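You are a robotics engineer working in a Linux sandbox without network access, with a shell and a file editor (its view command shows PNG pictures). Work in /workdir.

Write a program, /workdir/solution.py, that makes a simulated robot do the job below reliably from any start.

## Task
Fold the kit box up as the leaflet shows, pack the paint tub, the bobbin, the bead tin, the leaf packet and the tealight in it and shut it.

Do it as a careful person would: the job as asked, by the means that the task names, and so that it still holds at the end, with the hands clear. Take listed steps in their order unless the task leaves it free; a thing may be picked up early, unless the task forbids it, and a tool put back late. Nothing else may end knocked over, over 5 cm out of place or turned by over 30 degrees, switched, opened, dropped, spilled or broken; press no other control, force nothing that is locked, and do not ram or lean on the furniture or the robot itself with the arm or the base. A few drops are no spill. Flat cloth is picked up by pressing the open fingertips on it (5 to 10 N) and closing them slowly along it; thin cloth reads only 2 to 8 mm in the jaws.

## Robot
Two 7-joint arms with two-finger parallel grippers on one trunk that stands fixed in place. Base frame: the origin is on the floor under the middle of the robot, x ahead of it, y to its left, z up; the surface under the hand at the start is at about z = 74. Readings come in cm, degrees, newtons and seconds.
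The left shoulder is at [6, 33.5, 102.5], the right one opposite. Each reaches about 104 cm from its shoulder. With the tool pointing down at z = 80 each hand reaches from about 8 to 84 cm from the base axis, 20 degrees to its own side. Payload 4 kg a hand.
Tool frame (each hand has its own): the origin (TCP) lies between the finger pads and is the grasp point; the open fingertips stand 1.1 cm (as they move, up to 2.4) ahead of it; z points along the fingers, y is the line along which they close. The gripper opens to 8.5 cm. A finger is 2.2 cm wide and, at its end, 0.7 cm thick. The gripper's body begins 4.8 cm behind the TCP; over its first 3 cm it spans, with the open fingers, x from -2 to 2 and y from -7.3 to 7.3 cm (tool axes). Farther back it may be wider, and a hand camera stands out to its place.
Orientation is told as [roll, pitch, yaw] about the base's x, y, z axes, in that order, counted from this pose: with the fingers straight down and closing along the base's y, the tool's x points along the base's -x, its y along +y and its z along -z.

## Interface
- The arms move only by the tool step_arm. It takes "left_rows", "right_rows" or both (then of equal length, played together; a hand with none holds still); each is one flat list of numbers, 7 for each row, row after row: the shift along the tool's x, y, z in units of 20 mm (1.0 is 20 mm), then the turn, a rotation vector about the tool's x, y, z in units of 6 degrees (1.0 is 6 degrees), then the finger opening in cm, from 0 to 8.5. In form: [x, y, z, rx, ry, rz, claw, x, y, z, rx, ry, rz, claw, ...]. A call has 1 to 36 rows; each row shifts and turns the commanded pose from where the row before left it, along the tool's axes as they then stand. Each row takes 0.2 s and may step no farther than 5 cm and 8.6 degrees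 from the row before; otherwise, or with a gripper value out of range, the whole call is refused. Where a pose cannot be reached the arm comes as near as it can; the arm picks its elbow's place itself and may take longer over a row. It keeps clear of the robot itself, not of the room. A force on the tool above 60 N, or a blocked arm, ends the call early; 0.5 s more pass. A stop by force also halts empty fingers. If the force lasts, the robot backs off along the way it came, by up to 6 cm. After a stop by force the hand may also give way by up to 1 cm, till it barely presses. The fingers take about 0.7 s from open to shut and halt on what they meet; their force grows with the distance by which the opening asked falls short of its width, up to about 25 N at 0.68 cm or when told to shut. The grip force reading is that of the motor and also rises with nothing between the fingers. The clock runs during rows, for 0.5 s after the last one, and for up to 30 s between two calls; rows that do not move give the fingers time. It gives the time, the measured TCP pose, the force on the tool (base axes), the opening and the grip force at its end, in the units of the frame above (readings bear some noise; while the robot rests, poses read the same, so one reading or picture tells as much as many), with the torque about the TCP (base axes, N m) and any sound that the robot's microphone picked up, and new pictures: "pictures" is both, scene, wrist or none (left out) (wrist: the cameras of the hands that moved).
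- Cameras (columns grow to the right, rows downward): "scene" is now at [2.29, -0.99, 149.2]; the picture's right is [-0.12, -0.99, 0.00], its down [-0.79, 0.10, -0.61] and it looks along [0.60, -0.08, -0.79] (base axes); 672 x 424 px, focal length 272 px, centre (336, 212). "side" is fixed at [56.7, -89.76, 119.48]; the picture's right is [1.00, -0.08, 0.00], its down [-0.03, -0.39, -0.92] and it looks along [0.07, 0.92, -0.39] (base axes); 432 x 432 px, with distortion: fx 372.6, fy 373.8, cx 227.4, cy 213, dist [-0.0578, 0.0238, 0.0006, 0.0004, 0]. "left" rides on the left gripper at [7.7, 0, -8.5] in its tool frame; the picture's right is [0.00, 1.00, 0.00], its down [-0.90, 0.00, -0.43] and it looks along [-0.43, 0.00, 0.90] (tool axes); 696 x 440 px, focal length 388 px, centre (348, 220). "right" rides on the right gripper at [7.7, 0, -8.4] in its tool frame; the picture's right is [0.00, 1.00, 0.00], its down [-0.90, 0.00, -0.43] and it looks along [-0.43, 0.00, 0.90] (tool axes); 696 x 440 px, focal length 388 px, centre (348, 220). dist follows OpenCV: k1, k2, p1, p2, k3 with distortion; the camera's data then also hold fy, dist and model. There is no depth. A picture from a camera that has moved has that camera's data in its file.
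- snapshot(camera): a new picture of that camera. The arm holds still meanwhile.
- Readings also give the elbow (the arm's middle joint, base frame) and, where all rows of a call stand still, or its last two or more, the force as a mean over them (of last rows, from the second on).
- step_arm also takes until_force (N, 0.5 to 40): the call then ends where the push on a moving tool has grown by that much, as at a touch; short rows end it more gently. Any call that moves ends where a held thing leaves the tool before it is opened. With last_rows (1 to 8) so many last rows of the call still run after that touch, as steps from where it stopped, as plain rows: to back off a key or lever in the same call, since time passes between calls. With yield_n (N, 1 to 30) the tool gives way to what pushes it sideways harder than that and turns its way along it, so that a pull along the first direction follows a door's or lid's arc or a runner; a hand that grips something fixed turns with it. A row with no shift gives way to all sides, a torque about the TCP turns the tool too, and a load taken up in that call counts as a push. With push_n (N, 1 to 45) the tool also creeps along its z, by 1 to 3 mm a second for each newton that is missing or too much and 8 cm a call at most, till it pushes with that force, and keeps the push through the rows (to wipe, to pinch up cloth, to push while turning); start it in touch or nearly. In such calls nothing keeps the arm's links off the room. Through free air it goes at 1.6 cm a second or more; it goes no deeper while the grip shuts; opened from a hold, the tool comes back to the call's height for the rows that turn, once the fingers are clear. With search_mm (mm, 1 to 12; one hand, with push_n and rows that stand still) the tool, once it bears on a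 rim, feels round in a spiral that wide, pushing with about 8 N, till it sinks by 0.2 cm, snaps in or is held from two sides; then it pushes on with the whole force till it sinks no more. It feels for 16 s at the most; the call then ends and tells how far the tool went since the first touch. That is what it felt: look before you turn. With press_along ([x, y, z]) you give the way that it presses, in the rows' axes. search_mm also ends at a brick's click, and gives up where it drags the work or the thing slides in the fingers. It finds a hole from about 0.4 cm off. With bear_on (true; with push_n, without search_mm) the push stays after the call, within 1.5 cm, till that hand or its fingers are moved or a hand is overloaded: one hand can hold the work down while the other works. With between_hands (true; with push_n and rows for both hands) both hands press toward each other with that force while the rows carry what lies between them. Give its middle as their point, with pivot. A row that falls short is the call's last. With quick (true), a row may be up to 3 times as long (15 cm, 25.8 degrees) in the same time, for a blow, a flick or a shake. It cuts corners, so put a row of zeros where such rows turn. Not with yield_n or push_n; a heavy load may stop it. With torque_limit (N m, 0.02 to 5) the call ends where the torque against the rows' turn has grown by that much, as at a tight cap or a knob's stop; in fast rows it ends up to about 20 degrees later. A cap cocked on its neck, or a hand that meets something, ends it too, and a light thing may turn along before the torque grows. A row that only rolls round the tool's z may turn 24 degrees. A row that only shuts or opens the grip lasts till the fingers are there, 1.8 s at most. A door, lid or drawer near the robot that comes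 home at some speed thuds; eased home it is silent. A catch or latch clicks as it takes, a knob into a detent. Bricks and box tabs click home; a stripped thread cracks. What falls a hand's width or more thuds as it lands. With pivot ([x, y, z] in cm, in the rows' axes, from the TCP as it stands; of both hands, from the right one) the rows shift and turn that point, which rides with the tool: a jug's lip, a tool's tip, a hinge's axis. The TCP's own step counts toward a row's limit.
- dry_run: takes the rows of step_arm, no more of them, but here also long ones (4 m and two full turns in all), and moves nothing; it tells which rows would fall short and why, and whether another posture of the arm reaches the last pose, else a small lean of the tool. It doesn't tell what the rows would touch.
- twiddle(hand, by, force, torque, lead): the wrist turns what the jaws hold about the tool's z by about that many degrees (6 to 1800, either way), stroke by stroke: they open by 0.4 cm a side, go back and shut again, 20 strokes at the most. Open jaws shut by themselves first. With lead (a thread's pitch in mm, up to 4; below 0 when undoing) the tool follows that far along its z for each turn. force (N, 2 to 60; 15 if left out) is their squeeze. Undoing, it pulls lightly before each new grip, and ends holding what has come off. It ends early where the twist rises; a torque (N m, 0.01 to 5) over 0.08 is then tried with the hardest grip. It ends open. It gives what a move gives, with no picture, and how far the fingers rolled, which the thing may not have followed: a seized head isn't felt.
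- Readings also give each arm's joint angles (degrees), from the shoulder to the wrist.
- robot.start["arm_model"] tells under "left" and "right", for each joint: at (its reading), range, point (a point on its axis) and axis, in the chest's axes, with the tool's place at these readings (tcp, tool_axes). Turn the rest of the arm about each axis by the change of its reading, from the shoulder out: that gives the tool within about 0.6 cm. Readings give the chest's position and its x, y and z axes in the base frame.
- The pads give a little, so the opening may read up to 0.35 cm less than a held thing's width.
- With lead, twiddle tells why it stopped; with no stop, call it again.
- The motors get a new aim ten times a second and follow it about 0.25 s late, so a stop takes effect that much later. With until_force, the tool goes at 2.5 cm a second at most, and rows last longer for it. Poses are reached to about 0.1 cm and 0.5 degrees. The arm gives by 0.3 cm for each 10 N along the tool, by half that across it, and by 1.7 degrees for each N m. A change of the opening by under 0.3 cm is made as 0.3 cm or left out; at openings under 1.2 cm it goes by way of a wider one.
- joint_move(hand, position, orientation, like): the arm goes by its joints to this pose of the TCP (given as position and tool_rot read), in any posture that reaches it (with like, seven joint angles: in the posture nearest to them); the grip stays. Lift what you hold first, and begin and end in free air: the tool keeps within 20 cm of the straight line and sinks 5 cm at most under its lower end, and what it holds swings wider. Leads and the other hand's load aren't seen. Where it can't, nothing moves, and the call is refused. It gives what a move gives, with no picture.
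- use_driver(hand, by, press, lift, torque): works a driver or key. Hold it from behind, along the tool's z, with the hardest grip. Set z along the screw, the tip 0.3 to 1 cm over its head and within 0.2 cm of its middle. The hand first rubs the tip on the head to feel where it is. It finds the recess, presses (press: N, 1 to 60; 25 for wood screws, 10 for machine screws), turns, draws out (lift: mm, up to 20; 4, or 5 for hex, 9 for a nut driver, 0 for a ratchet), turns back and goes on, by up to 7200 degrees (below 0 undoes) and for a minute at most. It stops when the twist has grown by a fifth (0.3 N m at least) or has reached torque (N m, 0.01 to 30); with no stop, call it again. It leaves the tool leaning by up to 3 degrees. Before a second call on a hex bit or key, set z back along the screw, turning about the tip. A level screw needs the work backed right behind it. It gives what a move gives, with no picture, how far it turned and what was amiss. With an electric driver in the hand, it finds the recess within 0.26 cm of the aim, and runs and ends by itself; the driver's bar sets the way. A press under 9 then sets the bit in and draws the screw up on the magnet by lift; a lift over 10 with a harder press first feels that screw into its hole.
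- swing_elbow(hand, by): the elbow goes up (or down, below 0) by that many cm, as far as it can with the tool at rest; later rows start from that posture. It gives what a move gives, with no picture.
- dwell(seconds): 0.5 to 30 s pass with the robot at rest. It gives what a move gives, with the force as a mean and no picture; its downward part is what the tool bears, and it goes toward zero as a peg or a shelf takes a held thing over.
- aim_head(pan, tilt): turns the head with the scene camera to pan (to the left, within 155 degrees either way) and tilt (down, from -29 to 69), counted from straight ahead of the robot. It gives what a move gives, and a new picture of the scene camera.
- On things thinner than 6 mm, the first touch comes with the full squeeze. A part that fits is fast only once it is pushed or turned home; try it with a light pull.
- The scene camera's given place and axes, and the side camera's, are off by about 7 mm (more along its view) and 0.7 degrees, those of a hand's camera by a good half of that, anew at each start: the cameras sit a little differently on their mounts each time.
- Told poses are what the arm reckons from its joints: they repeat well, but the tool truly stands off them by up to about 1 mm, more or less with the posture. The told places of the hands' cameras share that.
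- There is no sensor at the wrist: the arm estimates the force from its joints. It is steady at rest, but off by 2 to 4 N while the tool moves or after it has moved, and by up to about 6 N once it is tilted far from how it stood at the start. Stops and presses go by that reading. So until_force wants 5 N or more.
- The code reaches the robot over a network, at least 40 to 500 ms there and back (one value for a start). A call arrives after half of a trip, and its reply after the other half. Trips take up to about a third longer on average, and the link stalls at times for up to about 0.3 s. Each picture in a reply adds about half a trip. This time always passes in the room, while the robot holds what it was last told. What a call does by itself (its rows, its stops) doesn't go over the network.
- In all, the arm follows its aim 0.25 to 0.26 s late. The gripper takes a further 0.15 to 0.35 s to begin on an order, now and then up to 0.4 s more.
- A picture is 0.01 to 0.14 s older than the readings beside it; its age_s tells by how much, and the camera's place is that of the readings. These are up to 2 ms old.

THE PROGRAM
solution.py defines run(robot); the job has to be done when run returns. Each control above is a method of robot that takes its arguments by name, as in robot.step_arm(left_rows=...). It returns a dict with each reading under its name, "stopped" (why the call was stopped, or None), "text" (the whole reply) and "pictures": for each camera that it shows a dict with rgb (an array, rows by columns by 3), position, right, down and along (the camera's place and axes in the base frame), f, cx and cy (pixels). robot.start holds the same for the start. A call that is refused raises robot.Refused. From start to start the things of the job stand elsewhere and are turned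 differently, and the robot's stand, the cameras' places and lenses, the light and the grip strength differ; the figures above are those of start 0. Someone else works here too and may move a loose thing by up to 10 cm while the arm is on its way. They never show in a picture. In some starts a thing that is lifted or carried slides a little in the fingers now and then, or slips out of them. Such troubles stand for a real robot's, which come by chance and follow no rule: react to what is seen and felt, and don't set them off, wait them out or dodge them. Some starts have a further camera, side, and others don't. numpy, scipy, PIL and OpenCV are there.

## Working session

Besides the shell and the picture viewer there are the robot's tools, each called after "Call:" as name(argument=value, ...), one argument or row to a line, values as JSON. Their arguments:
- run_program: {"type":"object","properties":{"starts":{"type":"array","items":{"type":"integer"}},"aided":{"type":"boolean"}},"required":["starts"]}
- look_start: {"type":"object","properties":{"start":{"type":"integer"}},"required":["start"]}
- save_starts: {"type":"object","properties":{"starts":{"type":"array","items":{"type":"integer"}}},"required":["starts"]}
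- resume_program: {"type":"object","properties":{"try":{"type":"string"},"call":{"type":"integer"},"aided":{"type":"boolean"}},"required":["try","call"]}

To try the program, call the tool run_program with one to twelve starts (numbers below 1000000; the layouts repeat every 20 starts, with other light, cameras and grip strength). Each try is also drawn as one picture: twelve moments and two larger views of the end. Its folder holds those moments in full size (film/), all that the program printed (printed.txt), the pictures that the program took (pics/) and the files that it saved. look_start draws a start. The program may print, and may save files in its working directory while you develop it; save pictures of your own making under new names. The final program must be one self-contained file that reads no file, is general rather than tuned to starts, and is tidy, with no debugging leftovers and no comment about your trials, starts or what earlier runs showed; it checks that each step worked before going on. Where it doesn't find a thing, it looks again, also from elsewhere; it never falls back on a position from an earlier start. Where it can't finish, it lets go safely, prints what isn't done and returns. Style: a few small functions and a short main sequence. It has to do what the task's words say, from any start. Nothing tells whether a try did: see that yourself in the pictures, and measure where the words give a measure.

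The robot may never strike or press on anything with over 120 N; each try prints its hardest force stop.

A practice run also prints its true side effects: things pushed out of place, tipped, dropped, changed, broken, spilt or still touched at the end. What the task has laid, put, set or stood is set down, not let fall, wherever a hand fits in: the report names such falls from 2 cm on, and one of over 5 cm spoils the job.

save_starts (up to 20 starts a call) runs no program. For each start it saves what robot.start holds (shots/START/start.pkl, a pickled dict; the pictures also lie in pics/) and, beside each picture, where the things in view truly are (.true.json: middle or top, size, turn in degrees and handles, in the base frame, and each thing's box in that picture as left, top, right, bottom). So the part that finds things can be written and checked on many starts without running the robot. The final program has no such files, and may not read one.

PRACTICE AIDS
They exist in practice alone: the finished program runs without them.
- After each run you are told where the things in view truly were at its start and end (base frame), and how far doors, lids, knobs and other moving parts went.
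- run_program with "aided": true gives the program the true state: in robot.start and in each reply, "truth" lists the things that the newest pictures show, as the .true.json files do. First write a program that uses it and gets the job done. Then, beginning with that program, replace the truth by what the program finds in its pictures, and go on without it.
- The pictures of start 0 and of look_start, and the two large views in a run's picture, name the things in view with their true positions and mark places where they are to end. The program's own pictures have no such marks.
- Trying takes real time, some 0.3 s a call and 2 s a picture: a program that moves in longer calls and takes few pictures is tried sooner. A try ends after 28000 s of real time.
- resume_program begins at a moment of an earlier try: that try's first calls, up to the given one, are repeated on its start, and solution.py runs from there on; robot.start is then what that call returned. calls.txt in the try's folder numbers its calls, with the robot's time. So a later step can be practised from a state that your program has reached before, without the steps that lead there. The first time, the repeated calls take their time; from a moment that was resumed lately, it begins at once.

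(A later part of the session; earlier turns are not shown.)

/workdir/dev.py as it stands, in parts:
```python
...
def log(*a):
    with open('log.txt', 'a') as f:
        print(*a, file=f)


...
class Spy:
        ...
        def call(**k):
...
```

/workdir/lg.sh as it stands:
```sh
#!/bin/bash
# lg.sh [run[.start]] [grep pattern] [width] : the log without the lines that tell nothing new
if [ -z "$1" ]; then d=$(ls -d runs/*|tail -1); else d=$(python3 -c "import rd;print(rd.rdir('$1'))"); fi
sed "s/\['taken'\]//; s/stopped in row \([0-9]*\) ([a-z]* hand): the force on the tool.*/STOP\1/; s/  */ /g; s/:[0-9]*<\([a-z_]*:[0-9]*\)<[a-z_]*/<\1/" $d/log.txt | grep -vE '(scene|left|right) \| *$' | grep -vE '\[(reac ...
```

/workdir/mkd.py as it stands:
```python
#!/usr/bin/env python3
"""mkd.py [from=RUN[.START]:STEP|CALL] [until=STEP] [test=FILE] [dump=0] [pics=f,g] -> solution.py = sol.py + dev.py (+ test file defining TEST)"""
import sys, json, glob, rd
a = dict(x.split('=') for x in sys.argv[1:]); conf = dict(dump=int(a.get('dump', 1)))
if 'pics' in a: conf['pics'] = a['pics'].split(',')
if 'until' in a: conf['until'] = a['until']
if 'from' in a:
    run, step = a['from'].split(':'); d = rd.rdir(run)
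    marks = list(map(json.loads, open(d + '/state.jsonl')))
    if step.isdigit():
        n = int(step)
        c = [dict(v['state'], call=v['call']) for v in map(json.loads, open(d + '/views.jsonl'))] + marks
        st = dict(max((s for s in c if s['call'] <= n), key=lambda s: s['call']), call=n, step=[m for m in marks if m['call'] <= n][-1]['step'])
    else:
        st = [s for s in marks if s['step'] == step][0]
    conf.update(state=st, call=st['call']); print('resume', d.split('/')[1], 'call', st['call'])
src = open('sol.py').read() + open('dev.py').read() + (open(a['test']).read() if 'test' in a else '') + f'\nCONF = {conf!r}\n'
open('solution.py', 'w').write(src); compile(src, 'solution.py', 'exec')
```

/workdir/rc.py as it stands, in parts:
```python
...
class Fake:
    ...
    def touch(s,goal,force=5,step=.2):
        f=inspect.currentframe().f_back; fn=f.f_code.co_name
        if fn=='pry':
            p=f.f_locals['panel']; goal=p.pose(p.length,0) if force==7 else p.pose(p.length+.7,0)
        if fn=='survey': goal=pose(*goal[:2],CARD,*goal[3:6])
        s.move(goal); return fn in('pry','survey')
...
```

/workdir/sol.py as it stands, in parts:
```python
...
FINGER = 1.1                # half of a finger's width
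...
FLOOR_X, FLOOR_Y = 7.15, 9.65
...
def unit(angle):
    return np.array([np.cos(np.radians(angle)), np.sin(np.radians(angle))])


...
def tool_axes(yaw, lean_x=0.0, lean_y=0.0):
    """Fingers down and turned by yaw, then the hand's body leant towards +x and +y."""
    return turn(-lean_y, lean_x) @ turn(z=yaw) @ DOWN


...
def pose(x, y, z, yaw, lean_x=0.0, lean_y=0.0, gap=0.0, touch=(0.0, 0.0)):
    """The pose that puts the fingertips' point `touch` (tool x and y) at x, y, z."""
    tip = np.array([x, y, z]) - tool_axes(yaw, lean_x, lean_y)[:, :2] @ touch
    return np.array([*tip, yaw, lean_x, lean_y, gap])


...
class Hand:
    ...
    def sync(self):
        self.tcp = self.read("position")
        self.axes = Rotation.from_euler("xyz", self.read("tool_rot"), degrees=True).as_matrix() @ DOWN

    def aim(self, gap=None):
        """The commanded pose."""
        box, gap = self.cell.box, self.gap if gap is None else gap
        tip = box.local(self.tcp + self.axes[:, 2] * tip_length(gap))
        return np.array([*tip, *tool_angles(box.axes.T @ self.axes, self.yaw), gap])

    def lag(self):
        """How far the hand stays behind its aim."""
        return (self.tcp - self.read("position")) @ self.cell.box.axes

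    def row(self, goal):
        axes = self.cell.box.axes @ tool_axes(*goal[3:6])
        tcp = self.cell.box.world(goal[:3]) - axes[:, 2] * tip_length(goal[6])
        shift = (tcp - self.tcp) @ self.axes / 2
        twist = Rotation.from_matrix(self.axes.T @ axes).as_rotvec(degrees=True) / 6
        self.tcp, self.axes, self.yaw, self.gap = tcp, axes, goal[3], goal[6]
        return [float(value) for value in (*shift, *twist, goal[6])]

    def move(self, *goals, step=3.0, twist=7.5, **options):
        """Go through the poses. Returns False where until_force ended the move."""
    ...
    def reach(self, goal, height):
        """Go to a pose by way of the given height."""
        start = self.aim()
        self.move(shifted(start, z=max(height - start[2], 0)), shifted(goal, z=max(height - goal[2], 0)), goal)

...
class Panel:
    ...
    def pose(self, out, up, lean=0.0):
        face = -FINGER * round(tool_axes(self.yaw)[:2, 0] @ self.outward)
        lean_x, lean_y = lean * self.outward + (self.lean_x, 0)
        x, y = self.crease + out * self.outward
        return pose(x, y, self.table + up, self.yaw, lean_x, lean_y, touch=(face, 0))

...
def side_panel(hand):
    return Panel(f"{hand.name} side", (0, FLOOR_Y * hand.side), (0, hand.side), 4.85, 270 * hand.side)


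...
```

Call:
resume_program(
  try="061_start5",
  call=35,
  aided=true,
)

```text
start 5: the program ran to its end; ended at 105 s after 34 calls; force stops 0; side effects: kit box is still touched; picture: runs/062_start5/film.png
truly, at the start (base frame, cm): kit box middle [57.5, -13.0, 74.1], turned -90.0 degrees; paint tub middle [69.4, 21.3, 76.4], turned -91.0 degrees; kit box inside top [57.7, -13.0, 74.3], turned -90.0 degrees; bobbin middle [69.2, 11.3, 76.1], turned -91.0 degrees; bead tin middle [61.8, 16.4, 76.0], turned -91.0 degrees; leaf packet middle [54.4, 21.6, 75.9], turned -91.0 degrees; tealight middle [54.2, 11.1, 76.4], turned -91.0 degrees; goods work board middle [61.8, 16.4, 74.4], turned -91.0 degrees; kit box front wall middle [47.9, -13.0, 74.1], turned to -0.0 degrees (shut 90.0, open 0.0); kit box wall top middle [45.1, -13.0, 74.1], turned to -0.0 degrees (shut 90.0, open 0.0); kit box right front ear middle [47.8, -25.1, 74.1], turned to -0.0 degrees (shut 90.0, open 0.0); kit box right side middle [57.5, -25.1, 74.1], turned to 0.0 degrees (shut 90.0, open 0.0); kit box inner wall middle [42.4, -13.0, 74.1], turned to -0.0 degrees (shut 90.0, open 0.0); kit box back wall middle [67.2, -13.0, 74.1], turned to -0.0 degrees (shut 90.0, open 0.0); kit box left front ear middle [47.8, -0.9, 74.1], turned to -0.0 degrees (shut 90.0, open 0.0); kit box left side middle [57.5, -0.9, 74.1], turned to 0.0 degrees (shut 90.0, open 0.0)
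truly, at the end (base frame, cm): kit box middle [57.6, -13.0, 74.1], turned -90.0 degrees; paint tub middle [69.4, 21.3, 76.4], turned -91.0 degrees; kit box inside top [57.8, -13.0, 74.3], turned -90.0 degrees; bobbin middle [69.2, 11.3, 76.1], turned -91.0 degrees; bead tin middle [61.8, 16.4, 76.0], turned -91.0 degrees; leaf packet middle [54.4, 21.6, 75.9], turned -91.0 degrees; tealight middle [54.2, 11.1, 76.4], turned -91.0 degrees; kit box right side middle [57.6, -25.1, 74.2], turned to 0.0 degrees (shut 90.0, open 0.0); kit box left side middle [57.6, -0.9, 74.1], turned to 0.0 degrees (shut 90.0, open 0.0); kit box right back ear middle [67.2, -25.1, 74.2], turned to 0.0 degrees (shut 90.0, open 0.0); kit box right front ear middle [47.8, -25.1, 74.2], turned to -0.0 degrees (shut 90.0, open 0.0); kit box front wall middle [48.0, -13.0, 74.2], turned to 0.0 degrees (shut 90.0, open 0.0); kit box left front ear middle [47.9, -0.9, 74.2], turned to -0.0 degrees (shut 90.0, open 0.0); kit box back wall middle [67.2, -13.0, 74.1], turned to 0.0 degrees (shut 90.0, open 0.0); kit box left back ear middle [67.2, -0.9, 74.2], turned to 0.0 degrees (shut 90.0, open 0.0); kit box wall top middle [45.2, -13.0, 74.2], turned to -0.0 degrees (shut 90.0, open 0.0)
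truly, parts that move: kit box front wall turns from 90 (shut) to 0 (open) degrees: -0 at the start, -0 to -0 on the way, 0 at the end; kit box wall top turns from 90 (shut) to 0 (open) degrees: -0 at the start, -0 to -0 on the way, -0 at the end; kit box right front ear turns from 90 (shut) to 0 (open) degrees: -0 at the start, -0 to -0 on the way, -0 at the end; kit box right side turns from 90 (shut) to 0 (open) degrees: 0 at the start, 0 to 8.6 on the way, 0 at the end; kit box inner wall turns from 90 (shut) to 0 (open) degrees: -0 at the start, -0 to -0 on the way, -0 at the end; kit box back wall turns from 90 (shut) to 0 (open) degrees: -0 at the start, -0 to -0 on the way, 0 at the end; kit box left front ear turns from 90 (shut) to 0 (open) degrees: -0 at the start, -0 to -0 on the way, -0 at the end; kit box left side turns from 90 (shut) to 0 (open) degrees: 0 at the start, 0 to 0 on the way, 0 at the end
```

```bash
cd /workdir; ./lg.sh
```

```text
==== t (after call 35) 
#36 66s [reach:192<t:984] R(0.02,-16.25,0.73) F(3,-0,-1) | box(0.08,0.06) y-0.6 
#37 68s [touch:184<t:985] R(0.00,-16.28,-0.03) e(0.0,0.0,0.6) F(2,-1,-0) | STOP6
NOTE dz 0 table -0.03000368987086688
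#38 70s [t:988] R(0.03,-15.91,-0.05) F(1,-1,0) | 
#39 71s [t:988] R(0.04,-15.64,-0.06) F(1,-3,2) | 
#40 72s [t:988] R(0.02,-15.60,-0.05) F(1,-4,2) | 
#41 73s [t:988] R(0.03,-15.59,-0.05) e(0.0,-0.4,-0.0) F(0,-6,3) | 
#42 74s [t:988] R(0.03,-15.59,-0.05) e(0.0,-0.6,-0.0) F(0,-9,3) | 
#43 75s [t:988] R(0.03,-15.59,-0.04) e(0.0,-0.8,-0.0) F(1,-11,3) | 
#44 76s [t:990] R(0.03,-15.59,-0.04) e(0.0,-0.8,-0.0) F(1,-11,2) | 
#45 77s [t:990] R(0.03,-15.59,-0.04) e(0.0,-0.8,-0.1) F(2,-11,0) | 
#46 78s [t:990] R(0.05,-15.59,0.02) e(0.1,-0.8,-0.2) F(2,-11,0) | 
#47 80s [t:990] R(0.05,-15.59,0.07) e(0.1,-0.8,-0.2) F(2,-11,0) | RS=1 
#48 80s [t:990] R(0.04,-15.57,0.12) e(0.0,-0.7,-0.3) F(2,-11,-0) | 
#49 82s [t:990] R(0.06,-15.55,0.29) e(0.1,-0.7,-0.2) F(2,-11,-0) | RS=4 
#50 83s [t:990] R(0.07,-15.55,0.42) e(0.1,-0.7,-0.3) F(3,-11,-1) | RS=5 
#51 84s [t:990] R(0.06,-15.51,0.64) e(0.1,-0.7,-0.2) F(3,-10,-2) | RS=8 
#52 85s [t:991] R(0.07,-16.32,0.86) F(0,1,1) | RS=0 
#54 89s [touch:184<t:985] R(-0.08,-16.30,-0.01) e(-0.1,-0.0,0.6) F(1,0,3) | STOP7
NOTE dz -0.15 table -0.009988930398662887
#55 90s [t:988] R(0.12,-15.96,-0.04) F(2,-2,6) | 
#56 91s [t:988] R(0.09,-15.72,-0.06) F(1,-2,5) | 
#57 92s [t:988] R(0.10,-15.60,-0.04) e(0.1,-0.2,0.1) F(1,-3,5) | 
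#58 93s [t:988] R(0.09,-15.60,-0.04) e(0.1,-0.4,0.1) F(0,-6,5) | 
#59 94s [t:988] R(0.09,-15.60,-0.04) e(0.1,-0.6,0.1) F(1,-8,5) | 
#60 95s [t:988] R(0.09,-15.60,-0.03) e(0.1,-0.8,0.1) F(1,-10,5) | 
#61 96s [t:990] R(0.10,-15.59,-0.03) e(0.1,-0.8,-0.0) F(1,-10,4) | 
#62 97s [t:990] R(0.10,-15.59,-0.03) e(0.1,-0.8,-0.1) F(2,-10,2) | 
#63 98s [t:990] R(0.12,-15.58,0.02) e(0.1,-0.7,-0.2) F(3,-10,1) | 
#64 99s [t:990] R(0.10,-15.58,0.17) e(0.1,-0.7,-0.1) F(3,-9,0) | RS=3 
#65 100s [t:990] R(0.10,-15.58,0.20) e(0.1,-0.7,-0.2) F(3,-10,0) | 
#66 102s [t:990] R(0.09,-15.57,0.34) e(0.1,-0.7,-0.2) F(4,-9,-0) | RS=5 
#67 103s [t:990] R(0.11,-15.54,0.49) e(0.1,-0.7,-0.2) F(3,-8,-0) | RS=6 
#68 104s [t:990] R(0.11,-15.51,0.67) e(0.1,-0.7,-0.2) F(3,-9,-1) | RS=9 
#69 105s [t:991] R(0.09,-16.29,0.98) F(4,-0,-1) | RS=0 
==== done (after call 69) 
runs/062_start5 69 104.8 s step_arm 10:29:16
```

```bash
cd /workdir; cat > x/p2.py <<'EOF'
def t(cell):
    hand = cell.right; hand.yaw = -270; hand.sync()
    p = side_panel(hand); L = p.length
    for var in 'AABBCCDD':
        p.table = 0
        hand.reach(p.pose(L + 0.7, 0.7), 1)
        hand.touch(p.pose(L + 0.7, -0.6)); p.table = hand.aim()[2]
        log('NOTE', var)
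        miss = 0
        if var in 'AB':
            hand.touch(p.pose(L - 1.0, 0), force=7)
            miss = (hand.aim() - p.pose(L, 0))[:2] @ p.outward
        arc = [(L - 0.75) * unit(a) + (miss, 0) for a in (0, 0, 3.5, 7, 10.5)]
        if var == 'A':
            hand.move(*(p.pose(*q) for q in arc[:2]), step=0.5)
            hand.move(*(p.pose(*q) for q in arc[2:]), step=0.5)
        if var == 'B':
            hand.move(*(p.pose(*q) for q in arc), step=0.5)
        if var == 'C':
            hand.move(*(p.pose(*q) for q in arc[:2]), step=0.2)
            hand.move(*(p.pose(*q) for q in arc[2:]), step=0.5)
        if var == 'D':
            hand.move(p.pose(L + 0.7, -0.15), p.pose(L - 0.75, -0.15), step=0.2)
            hand.move(*(p.pose(*q) for q in arc[2:]), step=0.5)
        hand.move(p.pose(L + 0.7, 1))
TEST = [t]
EOF
./mkd.py from=61.5:35 test=x/p2.py
```

```text
resume 061_start5 call 35
```

Call:
resume_program(
  try="061_start5",
  call=35,
  aided=true,
)

```text
start 5: the program ran to its end; ended at 139 s after 42 calls; force stops 0; side effects: kit box is still touched; picture: runs/063_start5/film.png
truly, at the start (base frame, cm): kit box middle [57.5, -13.0, 74.1], turned -90.0 degrees; paint tub middle [69.4, 21.3, 76.4], turned -91.0 degrees; kit box inside top [57.7, -13.0, 74.3], turned -90.0 degrees; bobbin middle [69.2, 11.3, 76.1], turned -91.0 degrees; bead tin middle [61.8, 16.4, 76.0], turned -91.0 degrees; leaf packet middle [54.4, 21.6, 75.9], turned -91.0 degrees; tealight middle [54.2, 11.1, 76.4], turned -91.0 degrees; goods work board middle [61.8, 16.4, 74.4], turned -91.0 degrees; kit box front wall middle [47.9, -13.0, 74.1], turned to -0.0 degrees (shut 90.0, open 0.0); kit box wall top middle [45.1, -13.0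, 74.1], turned to -0.0 degrees (shut 90.0, open 0.0); kit box right front ear middle [47.8, -25.1, 74.1], turned to -0.0 degrees (shut 90.0, open 0.0); kit box right side middle [57.5, -25.1, 74.1], turned to 0.0 degrees (shut 90.0, open 0.0); kit box inner wall middle [42.4, -13.0, 74.1], turned to -0.0 degrees (shut 90.0, open 0.0); kit box back wall middle [67.2, -13.0, 74.1], turned to -0.0 degrees (shut 90.0, open 0.0); kit box left front ear middle [47.8, -0.9, 74.1], turned to -0.0 degrees (shut 90.0, open 0.0); kit box left side middle [57.5, -0.9, 74.1], turned to 0.0 degrees (shut 90.0, open 0.0)
truly, at the end (base frame, cm): kit box middle [57.7, -13.1, 74.1], turned -90.0 degrees; paint tub middle [69.4, 21.3, 76.4], turned -91.0 degrees; kit box inside top [57.9, -13.1, 74.3], turned -90.0 degrees; bobbin middle [69.2, 11.3, 76.1], turned -91.0 degrees; bead tin middle [61.8, 16.4, 76.0], turned -91.0 degrees; leaf packet middle [54.4, 21.6, 75.9], turned -91.0 degrees; tealight middle [54.2, 11.1, 76.4], turned -91.0 degrees; kit box right side middle [57.7, -25.2, 74.2], turned to 0.3 degrees (shut 90.0, open 0.0); kit box left side middle [57.7, -0.9, 74.1], turned to 0.0 degrees (shut 90.0, open 0.0); kit box right back ear middle [67.2, -25.2, 74.2], turned to 0.0 degrees (shut 90.0, open 0.0); kit box right front ear middle [47.9, -25.1, 74.2], turned to 0.0 degrees (shut 90.0, open 0.0); kit box front wall middle [48.1, -13.0, 74.2], turned to 0.0 degrees (shut 90.0, open 0.0); kit box left front ear middle [48.0, -0.9, 74.2], turned to -0.0 degrees (shut 90.0, open 0.0); kit box back wall middle [67.3, -13.1, 74.1], turned to 0.0 degrees (shut 90.0, open 0.0); kit box left back ear middle [67.3, -1.0, 74.2], turned to 0.0 degrees (shut 90.0, open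 0.0); kit box wall top middle [45.3, -13.0, 74.2], turned to -0.0 degrees (shut 90.0, open 0.0)
truly, parts that move: kit box front wall turns from 90 (shut) to 0 (open) degrees: -0 at the start, -0 to -0 on the way, 0 at the end; kit box wall top turns from 90 (shut) to 0 (open) degrees: -0 at the start, -0 to -0 on the way, -0 at the end; kit box right front ear turns from 90 (shut) to 0 (open) degrees: -0 at the start, -0 to -0 on the way, 0 at the end; kit box right side turns from 90 (shut) to 0 (open) degrees: 0 at the start, 0 to 7.6 on the way, 0.3 at the end; kit box inner wall turns from 90 (shut) to 0 (open) degrees: -0 at the start, -0 to -0 on the way, -0 at the end; kit box back wall turns from 90 (shut) to 0 (open) degrees: -0 at the start, -0 to -0 on the way, 0 at the end; kit box left front ear turns from 90 (shut) to 0 (open) degrees: -0 at the start, -0 to -0 on the way, -0 at the end; kit box left side turns from 90 (shut) to 0 (open) degrees: 0 at the start, 0 to 0 on the way, 0 at the end
```

```bash
cd /workdir; ./lg.sh | grep -v reach
```

```text
==== t (after call 35) 
#37 68s [touch:184<t:985] R(-0.02,-16.29,-0.04) e(-0.0,0.0,0.6) F(1,-0,-0) | STOP7
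NOTE A
#38 71s [touch:184<t:989] R(-0.08,-15.57,-0.02) e(-0.1,-1.0,0.0) F(2,-2,-1) | STOP8
#39 72s [t:993] R(-0.03,-15.57,-0.04) e(-0.0,-0.7,-0.0) F(0,-10,2) | 
#40 74s [t:994] R(-0.01,-15.55,0.51) e(0.0,-0.8,-0.2) F(1,-12,-2) | RS=6 
#41 75s [t:1003] R(0.07,-16.25,0.92) F(2,-1,-1) | RS=0 
#43 78s [touch:184<t:985] R(-0.04,-16.36,-0.04) e(-0.0,-0.1,0.6) F(2,0,0) | STOP7
NOTE A
#44 81s [touch:184<t:989] R(0.02,-15.61,0.00) e(0.0,-1.0,0.0) F(2,-0,-0) | STOP8
#45 82s [t:993] R(0.02,-15.60,-0.02) e(0.0,-0.7,0.0) F(1,-9,1) | 
#46 84s [t:994] R(0.02,-15.56,0.57) e(0.0,-0.7,-0.1) F(2,-9,-1) | RS=7 
#47 85s [t:1003] R(0.04,-16.26,0.92) F(1,1,0) | RS=0 
#49 88s [touch:184<t:985] R(0.00,-16.26,-0.02) e(0.0,0.0,0.6) F(-0,1,2) | STOP6
NOTE B
#50 91s [touch:184<t:989] R(-0.04,-15.61,-0.02) e(-0.0,-1.0,-0.0) F(1,-0,2) | STOP8
#51 93s [t:996] R(0.02,-15.57,0.56) e(0.0,-0.8,-0.2) F(-0,-9,-0) | RS=7 
#52 94s [t:1003] R(0.11,-16.22,0.93) F(1,0,-0) | RS=0 
#54 98s [touch:184<t:985] R(0.02,-16.37,-0.04) e(0.0,-0.1,0.6) F(3,0,2) | STOP6
NOTE B
#55 100s [touch:184<t:989] R(-0.03,-15.62,-0.03) e(-0.0,-1.0,0.0) F(2,-2,0) | STOP7
#56 102s [t:996] R(-0.04,-15.56,0.61) e(-0.0,-0.7,-0.1) F(1,-10,-2) | RS=7 
#57 104s [t:1003] R(0.08,-16.34,0.86) F(1,0,-1) | RS=0 
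#59 108s [touch:184<t:985] R(0.00,-16.26,-0.02) e(0.0,0.0,0.6) F(1,-0,1) | STOP7
NOTE C
#60 110s [t:998] R(0.04,-15.59,-0.05) e(0.0,-0.7,-0.0) F(1,-11,1) | box(0.18,0.06) y-0.6 
#61 112s [t:999] R(0.04,-15.56,0.54) e(0.1,-0.7,-0.2) F(3,-12,-2) | RS=7 
#62 113s [t:1003] R(-0.01,-16.19,0.93) F(3,-1,-0) | RS=0 
#64 116s [touch:184<t:985] R(0.01,-16.28,-0.04) e(0.0,0.0,0.6) F(2,-2,-0) | STOP6
NOTE C
#65 119s [t:998] R(0.02,-15.59,-0.03) e(0.0,-0.7,0.0) F(2,-9,2) | box(0.18,-0.04) y-0.6 
#66 120s [t:999] R(0.03,-15.57,0.55) e(0.0,-0.8,-0.2) F(3,-10,-2) | RS=7 box(0.18,0.06) y-0.6 
#67 122s [t:1003] R(-0.03,-16.20,0.93) F(2,0,-0) | RS=0 
#69 125s [touch:184<t:985] R(-0.05,-16.37,-0.03) e(-0.0,-0.1,0.6) F(2,-1,1) | box(0.18,-0.04) y-0.6 STOP6
NOTE D
#70 128s [t:1001] R(0.08,-15.61,-0.04) e(0.1,-0.7,0.1) F(1,-12,4) | 
#71 129s [t:1002] R(0.08,-15.55,0.62) e(0.1,-0.7,-0.1) F(4,-12,-1) | RS=8 
#72 130s [t:1003] R(0.03,-16.19,0.99) F(3,1,0) | RS=0 box(0.18,0.06) y-0.6 
#74 134s [touch:184<t:985] R(-0.02,-16.29,-0.03) e(-0.0,0.0,0.6) F(2,0,-0) | STOP7
NOTE D
#75 137s [t:1001] R(0.09,-15.61,-0.02) e(0.1,-0.7,0.2) F(0,-10,5) | 
#76 138s [t:1002] R(0.09,-15.56,0.56) e(0.1,-0.7,-0.2) F(2,-11,-1) | RS=7 
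#77 139s [t:1003] R(-0.04,-16.23,0.90) F(1,-2,1) | RS=0 
==== done (after call 77) 
runs/063_start5 77 139.2 s step_arm 10:34:41
```

```bash
cd /workdir; cat > x/p3.py <<'EOF'
def t(cell):
    hand = cell.right; hand.yaw = -270; hand.sync()
    p = side_panel(hand); L = p.length
    for var in 'AAA':
        p.table = 0
        hand.reach(p.pose(L + 0.7, 0.7), 1)
        hand.touch(p.pose(L + 0.7, -0.6)); p.table = hand.aim()[2]
        log('NOTE', var)
        hand.touch(p.pose(L - 1.0, 0), force=7)
        miss = (hand.aim() - p.pose(L, 0))[:2] @ p.outward
        arc = [(L - 0.75) * unit(a) + (miss, 0) for a in (0, *np.linspace(0, 50, 15))]
        hand.move(*(p.pose(*q) for q in arc[:5]), step=0.5)
        for q in arc[5:12]:
            cell.call('step_arm', right_rows=hand.row(p.pose(*q)))
        hand.move(p.pose(L + 0.7, 3))
        if cell.robot.ang['RS'] > 2: break
TEST = [t]
EOF
./mkd.py from=61.5:35 test=x/p3.py
```

```text
resume 061_start5 call 35
```

Call:
resume_program(
  try="061_start5",
  call=35,
  aided=true,
)

```text
start 5: the program ran to its end; ended at 116 s after 36 calls; force stops 0; side effects: kit box is still touched; picture: runs/064_start5/film.png
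truly, at the start (base frame, cm): kit box middle [57.5, -13.0, 74.1], turned -90.0 degrees; paint tub middle [69.4, 21.3, 76.4], turned -91.0 degrees; kit box inside top [57.7, -13.0, 74.3], turned -90.0 degrees; bobbin middle [69.2, 11.3, 76.1], turned -91.0 degrees; bead tin middle [61.8, 16.4, 76.0], turned -91.0 degrees; leaf packet middle [54.4, 21.6, 75.9], turned -91.0 degrees; tealight middle [54.2, 11.1, 76.4], turned -91.0 degrees; goods work board middle [61.8, 16.4, 74.4], turned -91.0 degrees; kit box front wall middle [47.9, -13.0, 74.1], turned to -0.0 degrees (shut 90.0, open 0.0); kit box wall top middle [45.1, -13.0, 74.1], turned to -0.0 degrees (shut 90.0, open 0.0); kit box right front ear middle [47.8, -25.1, 74.1], turned to -0.0 degrees (shut 90.0, open 0.0); kit box right side middle [57.5, -25.1, 74.1], turned to 0.0 degrees (shut 90.0, open 0.0); kit box inner wall middle [42.4, -13.0, 74.1], turned to -0.0 degrees (shut 90.0, open 0.0); kit box back wall middle [67.2, -13.0, 74.1], turned to -0.0 degrees (shut 90.0, open 0.0); kit box left front ear middle [47.8, -0.9, 74.1], turned to -0.0 degrees (shut 90.0, open 0.0); kit box left side middle [57.5, -0.9, 74.1], turned to 0.0 degrees (shut 90.0, open 0.0)
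truly, at the end (base frame, cm): kit box middle [57.6, -13.1, 74.1], turned -90.0 degrees; paint tub middle [69.4, 21.3, 76.4], turned -91.0 degrees; kit box inside top [57.8, -13.1, 74.3], turned -90.0 degrees; bobbin middle [69.2, 11.3, 76.1], turned -91.0 degrees; bead tin middle [61.8, 16.4, 76.0], turned -91.0 degrees; leaf packet middle [54.4, 21.6, 75.9], turned -91.0 degrees; tealight middle [54.2, 11.1, 76.4], turned -91.0 degrees; kit box right side middle [57.6, -25.2, 74.2], turned to 0.0 degrees (shut 90.0, open 0.0); kit box left side middle [57.7, -0.9, 74.2], turned to 0.0 degrees (shut 90.0, open 0.0); kit box front wall middle [48.0, -13.0, 74.2], turned to 0.0 degrees (shut 90.0, open 0.0); kit box right back ear middle [67.2, -25.2, 74.2], turned to 0.0 degrees (shut 90.0, open 0.0); kit box left front ear middle [47.9, -0.9, 74.2], turned to -0.0 degrees (shut 90.0, open 0.0); kit box back wall middle [67.3, -13.1, 74.1], turned to 0.0 degrees (shut 90.0, open 0.0); kit box right front ear middle [47.9, -25.1, 74.2], turned to 0.0 degrees (shut 90.0, open 0.0); kit box left back ear middle [67.2, -1.0, 74.2], turned to 0.0 degrees (shut 90.0, open 0.0); kit box wall top middle [45.2, -13.0, 74.2], turned to -0.0 degrees (shut 90.0, open 0.0)
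truly, parts that move: kit box front wall turns from 90 (shut) to 0 (open) degrees: -0 at the start, -0 to -0 on the way, 0 at the end; kit box wall top turns from 90 (shut) to 0 (open) degrees: -0 at the start, -0 to -0 on the way, -0 at the end; kit box right front ear turns from 90 (shut) to 0 (open) degrees: -0 at the start, -0 to -0 on the way, 0 at the end; kit box right side turns from 90 (shut) to 0 (open) degrees: 0 at the start, 0 to 12 on the way, 0 at the end; kit box inner wall turns from 90 (shut) to 0 (open) degrees: -0 at the start, -0 to -0 on the way, -0 at the end; kit box back wall turns from 90 (shut) to 0 (open) degrees: -0 at the start, -0 to -0 on the way, 0 at the end; kit box left front ear turns from 90 (shut) to 0 (open) degrees: -0 at the start, -0 to -0 on the way, -0 at the end; kit box left side turns from 90 (shut) to 0 (open) degrees: 0 at the start, 0 to 0 on the way, 0 at the end
```

```bash
cd /workdir; ./lg.sh | grep -v reach
```

```text
==== t (after call 35) 
#37 68s [touch:184<t:985] R(-0.01,-16.27,-0.05) e(-0.0,0.0,0.5) F(1,-1,0) | STOP7
NOTE A
#38 71s [touch:184<t:987] R(-0.08,-15.57,-0.02) e(-0.1,-1.0,0.0) F(2,-3,-1) | STOP8
#39 73s [t:990] R(0.01,-15.52,0.53) e(0.0,-0.8,-0.2) F(2,-12,-1) | RS=7 
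#40 74s [t:992] R(0.01,-15.50,0.76) e(0.0,-0.8,-0.2) F(2,-11,-1) | RS=9 
#41 75s [t:992] R(0.03,-15.48,0.97) e(0.1,-0.8,-0.2) F(2,-11,-1) | RS=12 
#42 76s [t:992] R(0.09,-14.52,1.46) F(3,-2,-1) | RS=0 
#43 77s [t:992] R(0.02,-14.44,1.68) F(3,-2,-0) | 
#44 78s [t:992] R(0.05,-14.29,1.90) F(3,-4,1) | 
#45 79s [t:992] R(0.10,-14.21,2.14) F(2,-2,0) | 
#46 80s [t:992] R(0.04,-14.07,2.29) F(3,-2,-0) | 
#47 82s [t:993] R(0.11,-16.23,2.90) F(1,0,-0) | 
#49 86s [touch:184<t:985] R(-0.01,-16.23,-0.02) e(-0.0,0.1,0.6) F(2,-0,1) | STOP7
NOTE A
#50 88s [touch:184<t:987] R(-0.02,-15.60,0.05) e(-0.0,-1.0,0.1) F(0,-1,1) | STOP8
#51 90s [t:990] R(0.07,-15.54,0.54) e(0.1,-0.8,-0.2) F(2,-10,-1) | RS=7 
#52 91s [t:992] R(0.05,-15.54,0.75) e(0.1,-0.8,-0.2) F(2,-11,-1) | RS=9 
#53 92s [t:992] R(0.05,-14.68,1.17) F(1,-2,-0) | RS=-0 
#54 94s [t:992] R(0.01,-14.54,1.42) F(0,-1,0) | 
#55 94s [t:992] R(0.00,-14.42,1.64) F(-0,-2,0) | 
#56 96s [t:992] R(0.06,-14.33,1.90) F(0,-2,1) | 
#57 97s [t:992] R(0.06,-14.18,2.10) F(0,-2,1) | 
#58 98s [t:992] R(0.02,-14.09,2.34) F(1,-1,0) | 
#59 99s [t:993] R(0.06,-16.30,2.93) F(1,-1,1) | 
#61 102s [touch:184<t:985] R(-0.02,-16.25,-0.02) e(-0.0,0.0,0.6) F(1,-0,-1) | STOP6
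NOTE A
#62 105s [touch:184<t:987] R(-0.00,-15.62,-0.01) e(0.0,-1.0,0.0) F(2,-1,-1) | STOP8
#63 107s [t:990] R(-0.01,-15.58,0.61) e(0.0,-0.7,-0.1) F(4,-10,-2) | RS=8 
#64 108s [t:992] R(-0.01,-15.52,0.82) e(0.0,-0.7,-0.2) F(4,-10,-2) | RS=10 
#65 109s [t:992] R(-0.01,-14.64,1.25) F(1,-1,0) | RS=0 box(0.08,0.06) y-0.6 
#66 110s [t:992] R(-0.03,-14.50,1.49) F(2,-1,1) | box(0.08,-0.04) y-0.6 
#67 111s [t:992] R(-0.00,-14.51,1.65) F(2,-2,1) | 
#68 112s [t:992] R(-0.03,-14.36,1.93) F(1,-2,0) | 
#69 113s [t:992] R(-0.04,-14.21,2.12) F(1,-2,-0) | 
#70 114s [t:992] R(0.01,-14.12,2.30) F(1,-0,-0) | 
#71 116s [t:993] R(-0.05,-16.24,2.99) F(2,-1,-1) | 
==== done (after call 71) 
runs/064_start5 71 115.6 s step_arm 10:37:00
```

```bash
cd /workdir; cat > x/p4.py <<'EOF'
def t(cell):
    hand = cell.right; hand.yaw = -270; hand.sync()
    L = 4.85
    def mk(yaw, lx, lo, gap, touch):
        def P(out, up):
            return pose(0, -(FLOOR_Y + out), up, yaw, lx, -lo, gap, touch)
        return P
    f = -FINGER * round(tool_axes(-270)[:2, 0] @ np.array([0, -1]))
    sy = round(tool_axes(-180)[:2, 1] @ np.array([0, -1]))   # tool y along outward?
    V = [('side', mk(-270, 0, 0, 0, (f, 0))), ('side out10', mk(-270, 0, 10, 0, (f, 0))), ('side out25', mk(-270, 0, 25, 0, (f, 0))),
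         ('side in4', mk(-270, 0, -4, 0, (f, 0))), ('side open', mk(-270, 0, 0, 3, (f, 0))), ('side roll15 out10', mk(-270, -15, 10, 0, (f, 0))),
         ('corner out15', mk(-240, 0, 15, 0, (f, 0))),
         ('outer', mk(-180, 0, 0, 0, (0, -0.7 * sy))), ('outer out15', mk(-180, 0, 15, 0, (0, -0.7 * sy))), ('inner', mk(-180, 0, -4, 5, (0, 2.5 * sy)))]
    for name, P in V[:-1]:
        hand.reach(P(L + 1.0, 0.9), 1.5)
        hand.touch(P(L + 1.0, -0.6)); z = hand.aim()[2] - P(0, 0)[2]
        met = hand.touch(P(L - 1.0, z), force=6)
        miss = -(hand.aim() - P(L, 0))[1]
        res = []
        for a in (0, 4, 6, 8, 10, 12, 14, 16):
            q = (L - 0.42) * unit(a) + (miss, z)
            hand.move(P(*q), step=0.3) if a == 0 else cell.call('step_arm', right_rows=hand.row(P(*q)))
            res.append(f"{cell.robot.ang.get('RS', 0):.1f}/{hand.lag()[1]:.2f}")
            if a and abs(hand.lag()[1]) < 0.15: break
        log('NOTE', name, f'z{z:.2f} met{met} miss{miss:.2f}', *res)
        hand.move(P(L + 1.0, 1.5))
TEST = [t]
EOF
sed -i "s/^if 'until' in a:/if 'eps' in a: conf['eps'] = float(a['eps'])\nif 'until' in a:/" mkd.py; ./mkd.py from=61.5:35 test=x/p4.py eps=0.05
```

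```text
resume 061_start5 call 35
```

Call:
resume_program(
  try="061_start5",
  call=35,
  aided=true,
)

```text
start 5: the program ran to its end; ended at 182 s after 75 calls; force stops 0; side effects: kit box is still touched; picture: runs/065_start5/film.png
truly, at the start (base frame, cm): kit box middle [57.5, -13.0, 74.1], turned -90.0 degrees; paint tub middle [69.4, 21.3, 76.4], turned -91.0 degrees; kit box inside top [57.7, -13.0, 74.3], turned -90.0 degrees; bobbin middle [69.2, 11.3, 76.1], turned -91.0 degrees; bead tin middle [61.8, 16.4, 76.0], turned -91.0 degrees; leaf packet middle [54.4, 21.6, 75.9], turned -91.0 degrees; tealight middle [54.2, 11.1, 76.4], turned -91.0 degrees; goods work board middle [61.8, 16.4, 74.4], turned -91.0 degrees; kit box front wall middle [47.9, -13.0, 74.1], turned to -0.0 degrees (shut 90.0, open 0.0); kit box wall top middle [45.1, -13.0, 74.1], turned to -0.0 degrees (shut 90.0, open 0.0); kit box right front ear middle [47.8, -25.1, 74.1], turned to -0.0 degrees (shut 90.0, open 0.0); kit box right side middle [57.5, -25.1, 74.1], turned to 0.0 degrees (shut 90.0, open 0.0); kit box inner wall middle [42.4, -13.0, 74.1], turned to -0.0 degrees (shut 90.0, open 0.0); kit box back wall middle [67.2, -13.0, 74.1], turned to -0.0 degrees (shut 90.0, open 0.0); kit box left front ear middle [47.8, -0.9, 74.1], turned to -0.0 degrees (shut 90.0, open 0.0); kit box left side middle [57.5, -0.9, 74.1], turned to 0.0 degrees (shut 90.0, open 0.0)
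truly, at the end (base frame, cm): kit box middle [57.7, -13.1, 74.1], turned -90.0 degrees; paint tub middle [69.4, 21.3, 76.4], turned -91.0 degrees; kit box inside top [57.9, -13.1, 74.3], turned -90.0 degrees; bobbin middle [69.2, 11.3, 76.1], turned -91.0 degrees; bead tin middle [61.8, 16.4, 76.0], turned -91.0 degrees; leaf packet middle [54.4, 21.6, 75.9], turned -91.0 degrees; tealight middle [54.2, 11.1, 76.4], turned -91.0 degrees; kit box right side middle [57.6, -25.2, 74.1], turned to -0.0 degrees (shut 90.0, open 0.0); kit box left side middle [57.7, -1.0, 74.2], turned to 0.0 degrees (shut 90.0, open 0.0); kit box right back ear middle [67.2, -25.3, 74.2], turned to 0.0 degrees (shut 90.0, open 0.0); kit box right front ear middle [47.9, -25.2, 74.2], turned to 0.0 degrees (shut 90.0, open 0.0); kit box front wall middle [48.1, -13.1, 74.2], turned to 0.0 degrees (shut 90.0, open 0.0); kit box left front ear middle [48.0, -1.0, 74.2], turned to -0.0 degrees (shut 90.0, open 0.0); kit box back wall middle [67.3, -13.2, 74.1], turned to 0.0 degrees (shut 90.0, open 0.0); kit box left back ear middle [67.3, -1.1, 74.2], turned to 0.0 degrees (shut 90.0, open 0.0); kit box wall top middle [45.3, -13.1, 74.2], turned to -0.0 degrees (shut 90.0, open 0.0)
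truly, parts that move: kit box front wall turns from 90 (shut) to 0 (open) degrees: -0 at the start, -0 to -0 on the way, 0 at the end; kit box wall top turns from 90 (shut) to 0 (open) degrees: -0 at the start, -0 to -0 on the way, -0 at the end; kit box right front ear turns from 90 (shut) to 0 (open) degrees: -0 at the start, -0 to -0 on the way, 0 at the end; kit box right side turns from 90 (shut) to 0 (open) degrees: 0 at the start, 0 to 11.7 on the way, -0 at the end; kit box inner wall turns from 90 (shut) to 0 (open) degrees: -0 at the start, -0 to -0 on the way, -0 at the end; kit box back wall turns from 90 (shut) to 0 (open) degrees: -0 at the start, -0 to -0 on the way, 0 at the end; kit box left front ear turns from 90 (shut) to 0 (open) degrees: -0 at the start, -0 to -0 on the way, -0 at the end; kit box left side turns from 90 (shut) to 0 (open) degrees: 0 at the start, 0 to 0 on the way, 0 at the end
```

```bash
cd /workdir; ./lg.sh "" "NOTE|TROUB"
```

```text
NOTE side z-0.03 metTrue miss-0.02 0.1/0.41 2.6/0.44 4.3/0.45 4.8/0.45 0.9/-0.03
NOTE side out10 z0.33 metFalse miss-1.02 -0.0/0.24 -0.0/-0.02
NOTE side out25 z0.88 metFalse miss-1.08 -0.0/0.00 -0.0/-0.07
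NOTE side in4 z-0.02 metTrue miss0.08 -0.0/0.40 2.6/0.41 3.7/0.41 5.6/0.38 6.4/0.40 7.8/0.40 0.2/-0.11
NOTE side open z-0.01 metTrue miss0.09 0.1/0.39 2.5/0.38 4.5/0.37 6.3/0.37 7.8/0.39 9.1/0.40 10.4/0.42 11.7/0.45
NOTE side roll15 out10 z0.44 metFalse miss-1.00 -0.0/0.15 -0.0/-0.01
NOTE corner out15 z0.53 metFalse miss-0.86 -0.0/0.02 -0.0/-0.15
NOTE outer z-0.02 metTrue miss-0.02 0.7/0.37 3.1/0.39 4.6/0.37 5.8/0.39 7.8/0.40 9.2/0.39 10.2/0.42 0.1/-0.06
NOTE outer out15 z0.25 metTrue miss-0.85 -0.0/0.38 -0.0/0.27 -0.0/0.11
runs/065_start5 110 181.5 s step_arm 10:41:45
```

```bash
cd /workdir; cat > x/p5.py <<'EOF'
def t(cell):
    hand = cell.right; hand.yaw = -270; hand.sync()
    L = 4.85
    def mk(yaw, lx, lo, gap, touch):
        def P(out, up):
            return pose(0, -(FLOOR_Y + out), up, yaw, lx, -lo, gap, touch)
        return P
    f = -FINGER * round(tool_axes(-270)[:2, 0] @ np.array([0, -1]))
    sy = round(tool_axes(-180)[:2, 1] @ np.array([0, -1]))   # tool y along outward?
    V = [('side', mk(-270, 0, 0, 0, (f, 0))), ('side in2', mk(-270, 0, -2, 0, (f, 0))), ('side in8', mk(-270, 0, -8, 0, (f, 0))),
         ('side open.3', mk(-270, 0, 0, 0.3, (f, 0))), ('side open1.5', mk(-270, 0, 0, 1.5, (f, 0))), ('side open3', mk(-270, 0, 0, 3, (f, 0))), ('side open6', mk(-270, 0, 0, 6, (f, 0))),
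         ('side open3 in3', mk(-270, 0, -3, 3, (f, 0))), ('side open3 in8', mk(-270, 0, -8, 3, (f, 0))), ('side open3 roll', mk(-270, -8, 0, 3, (f, -1.85))),
         ('outer', mk(-180, 0, 0, 0, (0, -0.7 * sy))), ('outer in4', mk(-180, 0, -4, 0, (0, -0.7 * sy))), ('outer open3', mk(-180, 0, -3, 3, (0, -2.2 * sy)))]
    for name, P in V:
      for rep in range(2):
        hand.reach(P(L + 1.0, 0.7), 1.0)
        hand.touch(P(L + 1.0, -0.6)); z = hand.aim()[2] - P(0, 0)[2]
        met = hand.touch(P(L - 1.0, z), force=6)
        miss = -(hand.aim() - P(L, 0))[1]
        res = []
        for a in (5, 7.5, 10, 12.5, 15, 17):
            q = (L - 0.3) * unit(a) + (miss, z)
            hand.move(P(L - 0.3 + miss, z), P(L - 0.3 + miss, z), P(*q), step=0.3) if a == 5 else cell.call('step_arm', right_rows=hand.row(P(*q)))
            res.append(f"{cell.robot.ang.get('RS', 0):.1f}/{hand.lag()[1]:.2f}")
            if abs(hand.lag()[1]) < 0.12 or cell.robot.ang.get('RS', 0) > 11.5: break
        log('NOTE', name, f'z{z:.2f} met{met} miss{miss:.2f}', *res)
        hand.move(P(L + 1.0, 1.0))
TEST = [t]
EOF
./mkd.py from=61.5:35 test=x/p5.py eps=0.05
```

```text
resume 061_start5 call 35
```

Call:
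resume_program(
  try="061_start5",
  call=35,
  aided=true,
)

```text
start 5: the program ran to its end; ended at 403 s after 211 calls; force stops 0; side effects: kit box is still touched; picture: runs/066_start5/film.png
truly, at the start (base frame, cm): kit box middle [57.5, -13.0, 74.1], turned -90.0 degrees; paint tub middle [69.4, 21.3, 76.4], turned -91.0 degrees; kit box inside top [57.7, -13.0, 74.3], turned -90.0 degrees; bobbin middle [69.2, 11.3, 76.1], turned -91.0 degrees; bead tin middle [61.8, 16.4, 76.0], turned -91.0 degrees; leaf packet middle [54.4, 21.6, 75.9], turned -91.0 degrees; tealight middle [54.2, 11.1, 76.4], turned -91.0 degrees; goods work board middle [61.8, 16.4, 74.4], turned -91.0 degrees; kit box front wall middle [47.9, -13.0, 74.1], turned to -0.0 degrees (shut 90.0, open 0.0); kit box wall top middle [45.1, -13.0, 74.1], turned to -0.0 degrees (shut 90.0, open 0.0); kit box right front ear middle [47.8, -25.1, 74.1], turned to -0.0 degrees (shut 90.0, open 0.0); kit box right side middle [57.5, -25.1, 74.1], turned to 0.0 degrees (shut 90.0, open 0.0); kit box inner wall middle [42.4, -13.0, 74.1], turned to -0.0 degrees (shut 90.0, open 0.0); kit box back wall middle [67.2, -13.0, 74.1], turned to -0.0 degrees (shut 90.0, open 0.0); kit box left front ear middle [47.8, -0.9, 74.1], turned to -0.0 degrees (shut 90.0, open 0.0); kit box left side middle [57.5, -0.9, 74.1], turned to 0.0 degrees (shut 90.0, open 0.0)
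truly, at the end (base frame, cm): kit box middle [57.8, -13.2, 74.1], turned -90.0 degrees; paint tub middle [69.4, 21.3, 76.4], turned -91.0 degrees; kit box inside top [58.0, -13.2, 74.3], turned -90.0 degrees; bobbin middle [69.2, 11.3, 76.1], turned -91.0 degrees; bead tin middle [61.8, 16.4, 76.0], turned -91.0 degrees; leaf packet middle [54.4, 21.6, 75.9], turned -91.0 degrees; tealight middle [54.2, 11.1, 76.4], turned -91.0 degrees; kit box right side middle [57.8, -25.3, 74.1], turned to -0.0 degrees (shut 90.0, open 0.0); kit box left side middle [57.8, -1.0, 74.2], turned to 0.0 degrees (shut 90.0, open 0.0); kit box front wall middle [48.2, -13.1, 74.2], turned to 0.0 degrees (shut 90.0, open 0.0); kit box right back ear middle [67.3, -25.3, 74.2], turned to 0.8 degrees (shut 90.0, open 0.0); kit box right front ear middle [48.0, -25.2, 74.2], turned to 1.1 degrees (shut 90.0, open 0.0); kit box left front ear middle [48.1, -1.0, 74.2], turned to -0.0 degrees (shut 90.0, open 0.0); kit box back wall middle [67.4, -13.2, 74.1], turned to 0.0 degrees (shut 90.0, open 0.0); kit box left back ear middle [67.4, -1.1, 74.2], turned to 0.0 degrees (shut 90.0, open 0.0); kit box wall top middle [45.4, -13.1, 74.2], turned to -0.0 degrees (shut 90.0, open 0.0)
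truly, parts that move: kit box front wall turns from 90 (shut) to 0 (open) degrees: -0 at the start, -0 to -0 on the way, 0 at the end; kit box wall top turns from 90 (shut) to 0 (open) degrees: -0 at the start, -0 to -0 on the way, -0 at the end; kit box right front ear turns from 90 (shut) to 0 (open) degrees: -0 at the start, -0 to 1.1 on the way, 1.1 at the end; kit box right side turns from 90 (shut) to 0 (open) degrees: 0 at the start, 0 to 12.1 on the way, -0 at the end; kit box inner wall turns from 90 (shut) to 0 (open) degrees: -0 at the start, -0 to -0 on the way, -0 at the end; kit box back wall turns from 90 (shut) to 0 (open) degrees: -0 at the start, -0 to -0 on the way, 0 at the end; kit box left front ear turns from 90 (shut) to 0 (open) degrees: -0 at the start, -0 to -0 on the way, -0 at the end; kit box left side turns from 90 (shut) to 0 (open) degrees: 0 at the start, 0 to 0 on the way, 0 at the end
```

```bash
cd /workdir; ./lg.sh "" "NOTE|TROUB"
```

```text
NOTE side z-0.05 metTrue miss-0.03 3.1/0.31 4.3/0.34 1.0/0.03
NOTE side z-0.02 metTrue miss0.01 3.6/0.28 4.2/0.31 1.1/0.01
NOTE side in2 z-0.03 metTrue miss0.04 4.0/0.29 4.5/0.31 0.8/-0.03
NOTE side in2 z-0.02 metTrue miss0.06 3.5/0.29 5.3/0.30 0.7/0.01
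NOTE side in8 z-0.00 metTrue miss0.12 3.9/0.26 5.6/0.28 0.5/0.12
NOTE side in8 z-0.03 metTrue miss0.10 3.3/0.29 5.0/0.33 6.9/0.33 0.4/-0.02
NOTE side open.3 z-0.01 metTrue miss0.08 4.1/0.34 5.0/0.33 6.0/0.35 0.6/-0.02
NOTE side open.3 z-0.00 metTrue miss0.11 3.6/0.29 5.2/0.30 5.9/0.32 0.7/-0.02
NOTE side open1.5 z-0.01 metTrue miss0.11 4.2/0.30 5.7/0.28 8.0/0.30 10.0/0.31 11.9/0.34
NOTE side open1.5 z-0.02 metTrue miss0.13 3.7/0.26 5.4/0.24 6.9/0.27 0.4/-0.07
NOTE side open3 z-0.02 metTrue miss0.12 3.6/0.28 5.3/0.30 7.4/0.33 9.3/0.34 10.2/0.34 -0.0/-0.04
NOTE side open3 z-0.02 metTrue miss0.13 3.4/0.31 5.1/0.31 7.4/0.30 9.1/0.32 -0.0/-0.09
NOTE side open6 z-0.02 metTrue miss0.15 3.6/0.32 5.4/0.31 7.2/0.34 8.2/0.33 0.0/-0.04
NOTE side open6 z0.01 metTrue miss0.16 2.9/0.30 5.2/0.29 7.3/0.30 9.1/0.29 -0.0/0.04
NOTE side open3 in3 z-0.01 metTrue miss0.15 3.5/0.31 5.2/0.31 7.1/0.33 9.2/0.35 -0.0/-0.06
NOTE side open3 in3 z-0.01 metTrue miss0.14 3.1/0.32 5.4/0.31 7.1/0.34 8.7/0.34 -0.0/-0.01
NOTE side open3 in8 z-0.05 metTrue miss0.17 2.8/0.30 4.7/0.33 6.5/0.32 8.1/0.35 0.0/0.11
NOTE side open3 in8 z-0.00 metTrue miss0.17 4.1/0.29 5.7/0.30 7.6/0.31 0.1/0.08
NOTE side open3 roll z0.50 metTrue miss0.06 4.1/0.30 5.7/0.33 7.1/0.30 0.2/-0.08
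NOTE side open3 roll z0.51 metTrue miss0.06 3.7/0.29 6.1/0.31 7.5/0.32 0.3/0.01
NOTE outer z-0.05 metTrue miss0.03 3.8/0.28 5.7/0.27 8.0/0.30 9.1/0.32 11.3/0.29 -0.0/-0.09
NOTE outer z-0.04 metTrue miss0.01 3.9/0.28 5.7/0.29 7.2/0.29 9.7/0.30 11.4/0.31 12.1/0.33
NOTE outer in4 z-0.06 metTrue miss0.07 3.6/0.23 5.5/0.23 7.1/0.25 9.2/0.27 -0.0/-0.08
NOTE outer in4 z-0.04 metTrue miss0.03 3.0/0.25 5.2/0.28 7.6/0.27 -0.0/0.04
NOTE outer open3 z-0.03 metFalse miss-0.98 -0.0/0.00
NOTE outer open3 z-0.04 metFalse miss-0.93 -0.0/0.00
runs/066_start5 246 402.4 s step_arm 10:53:58
```

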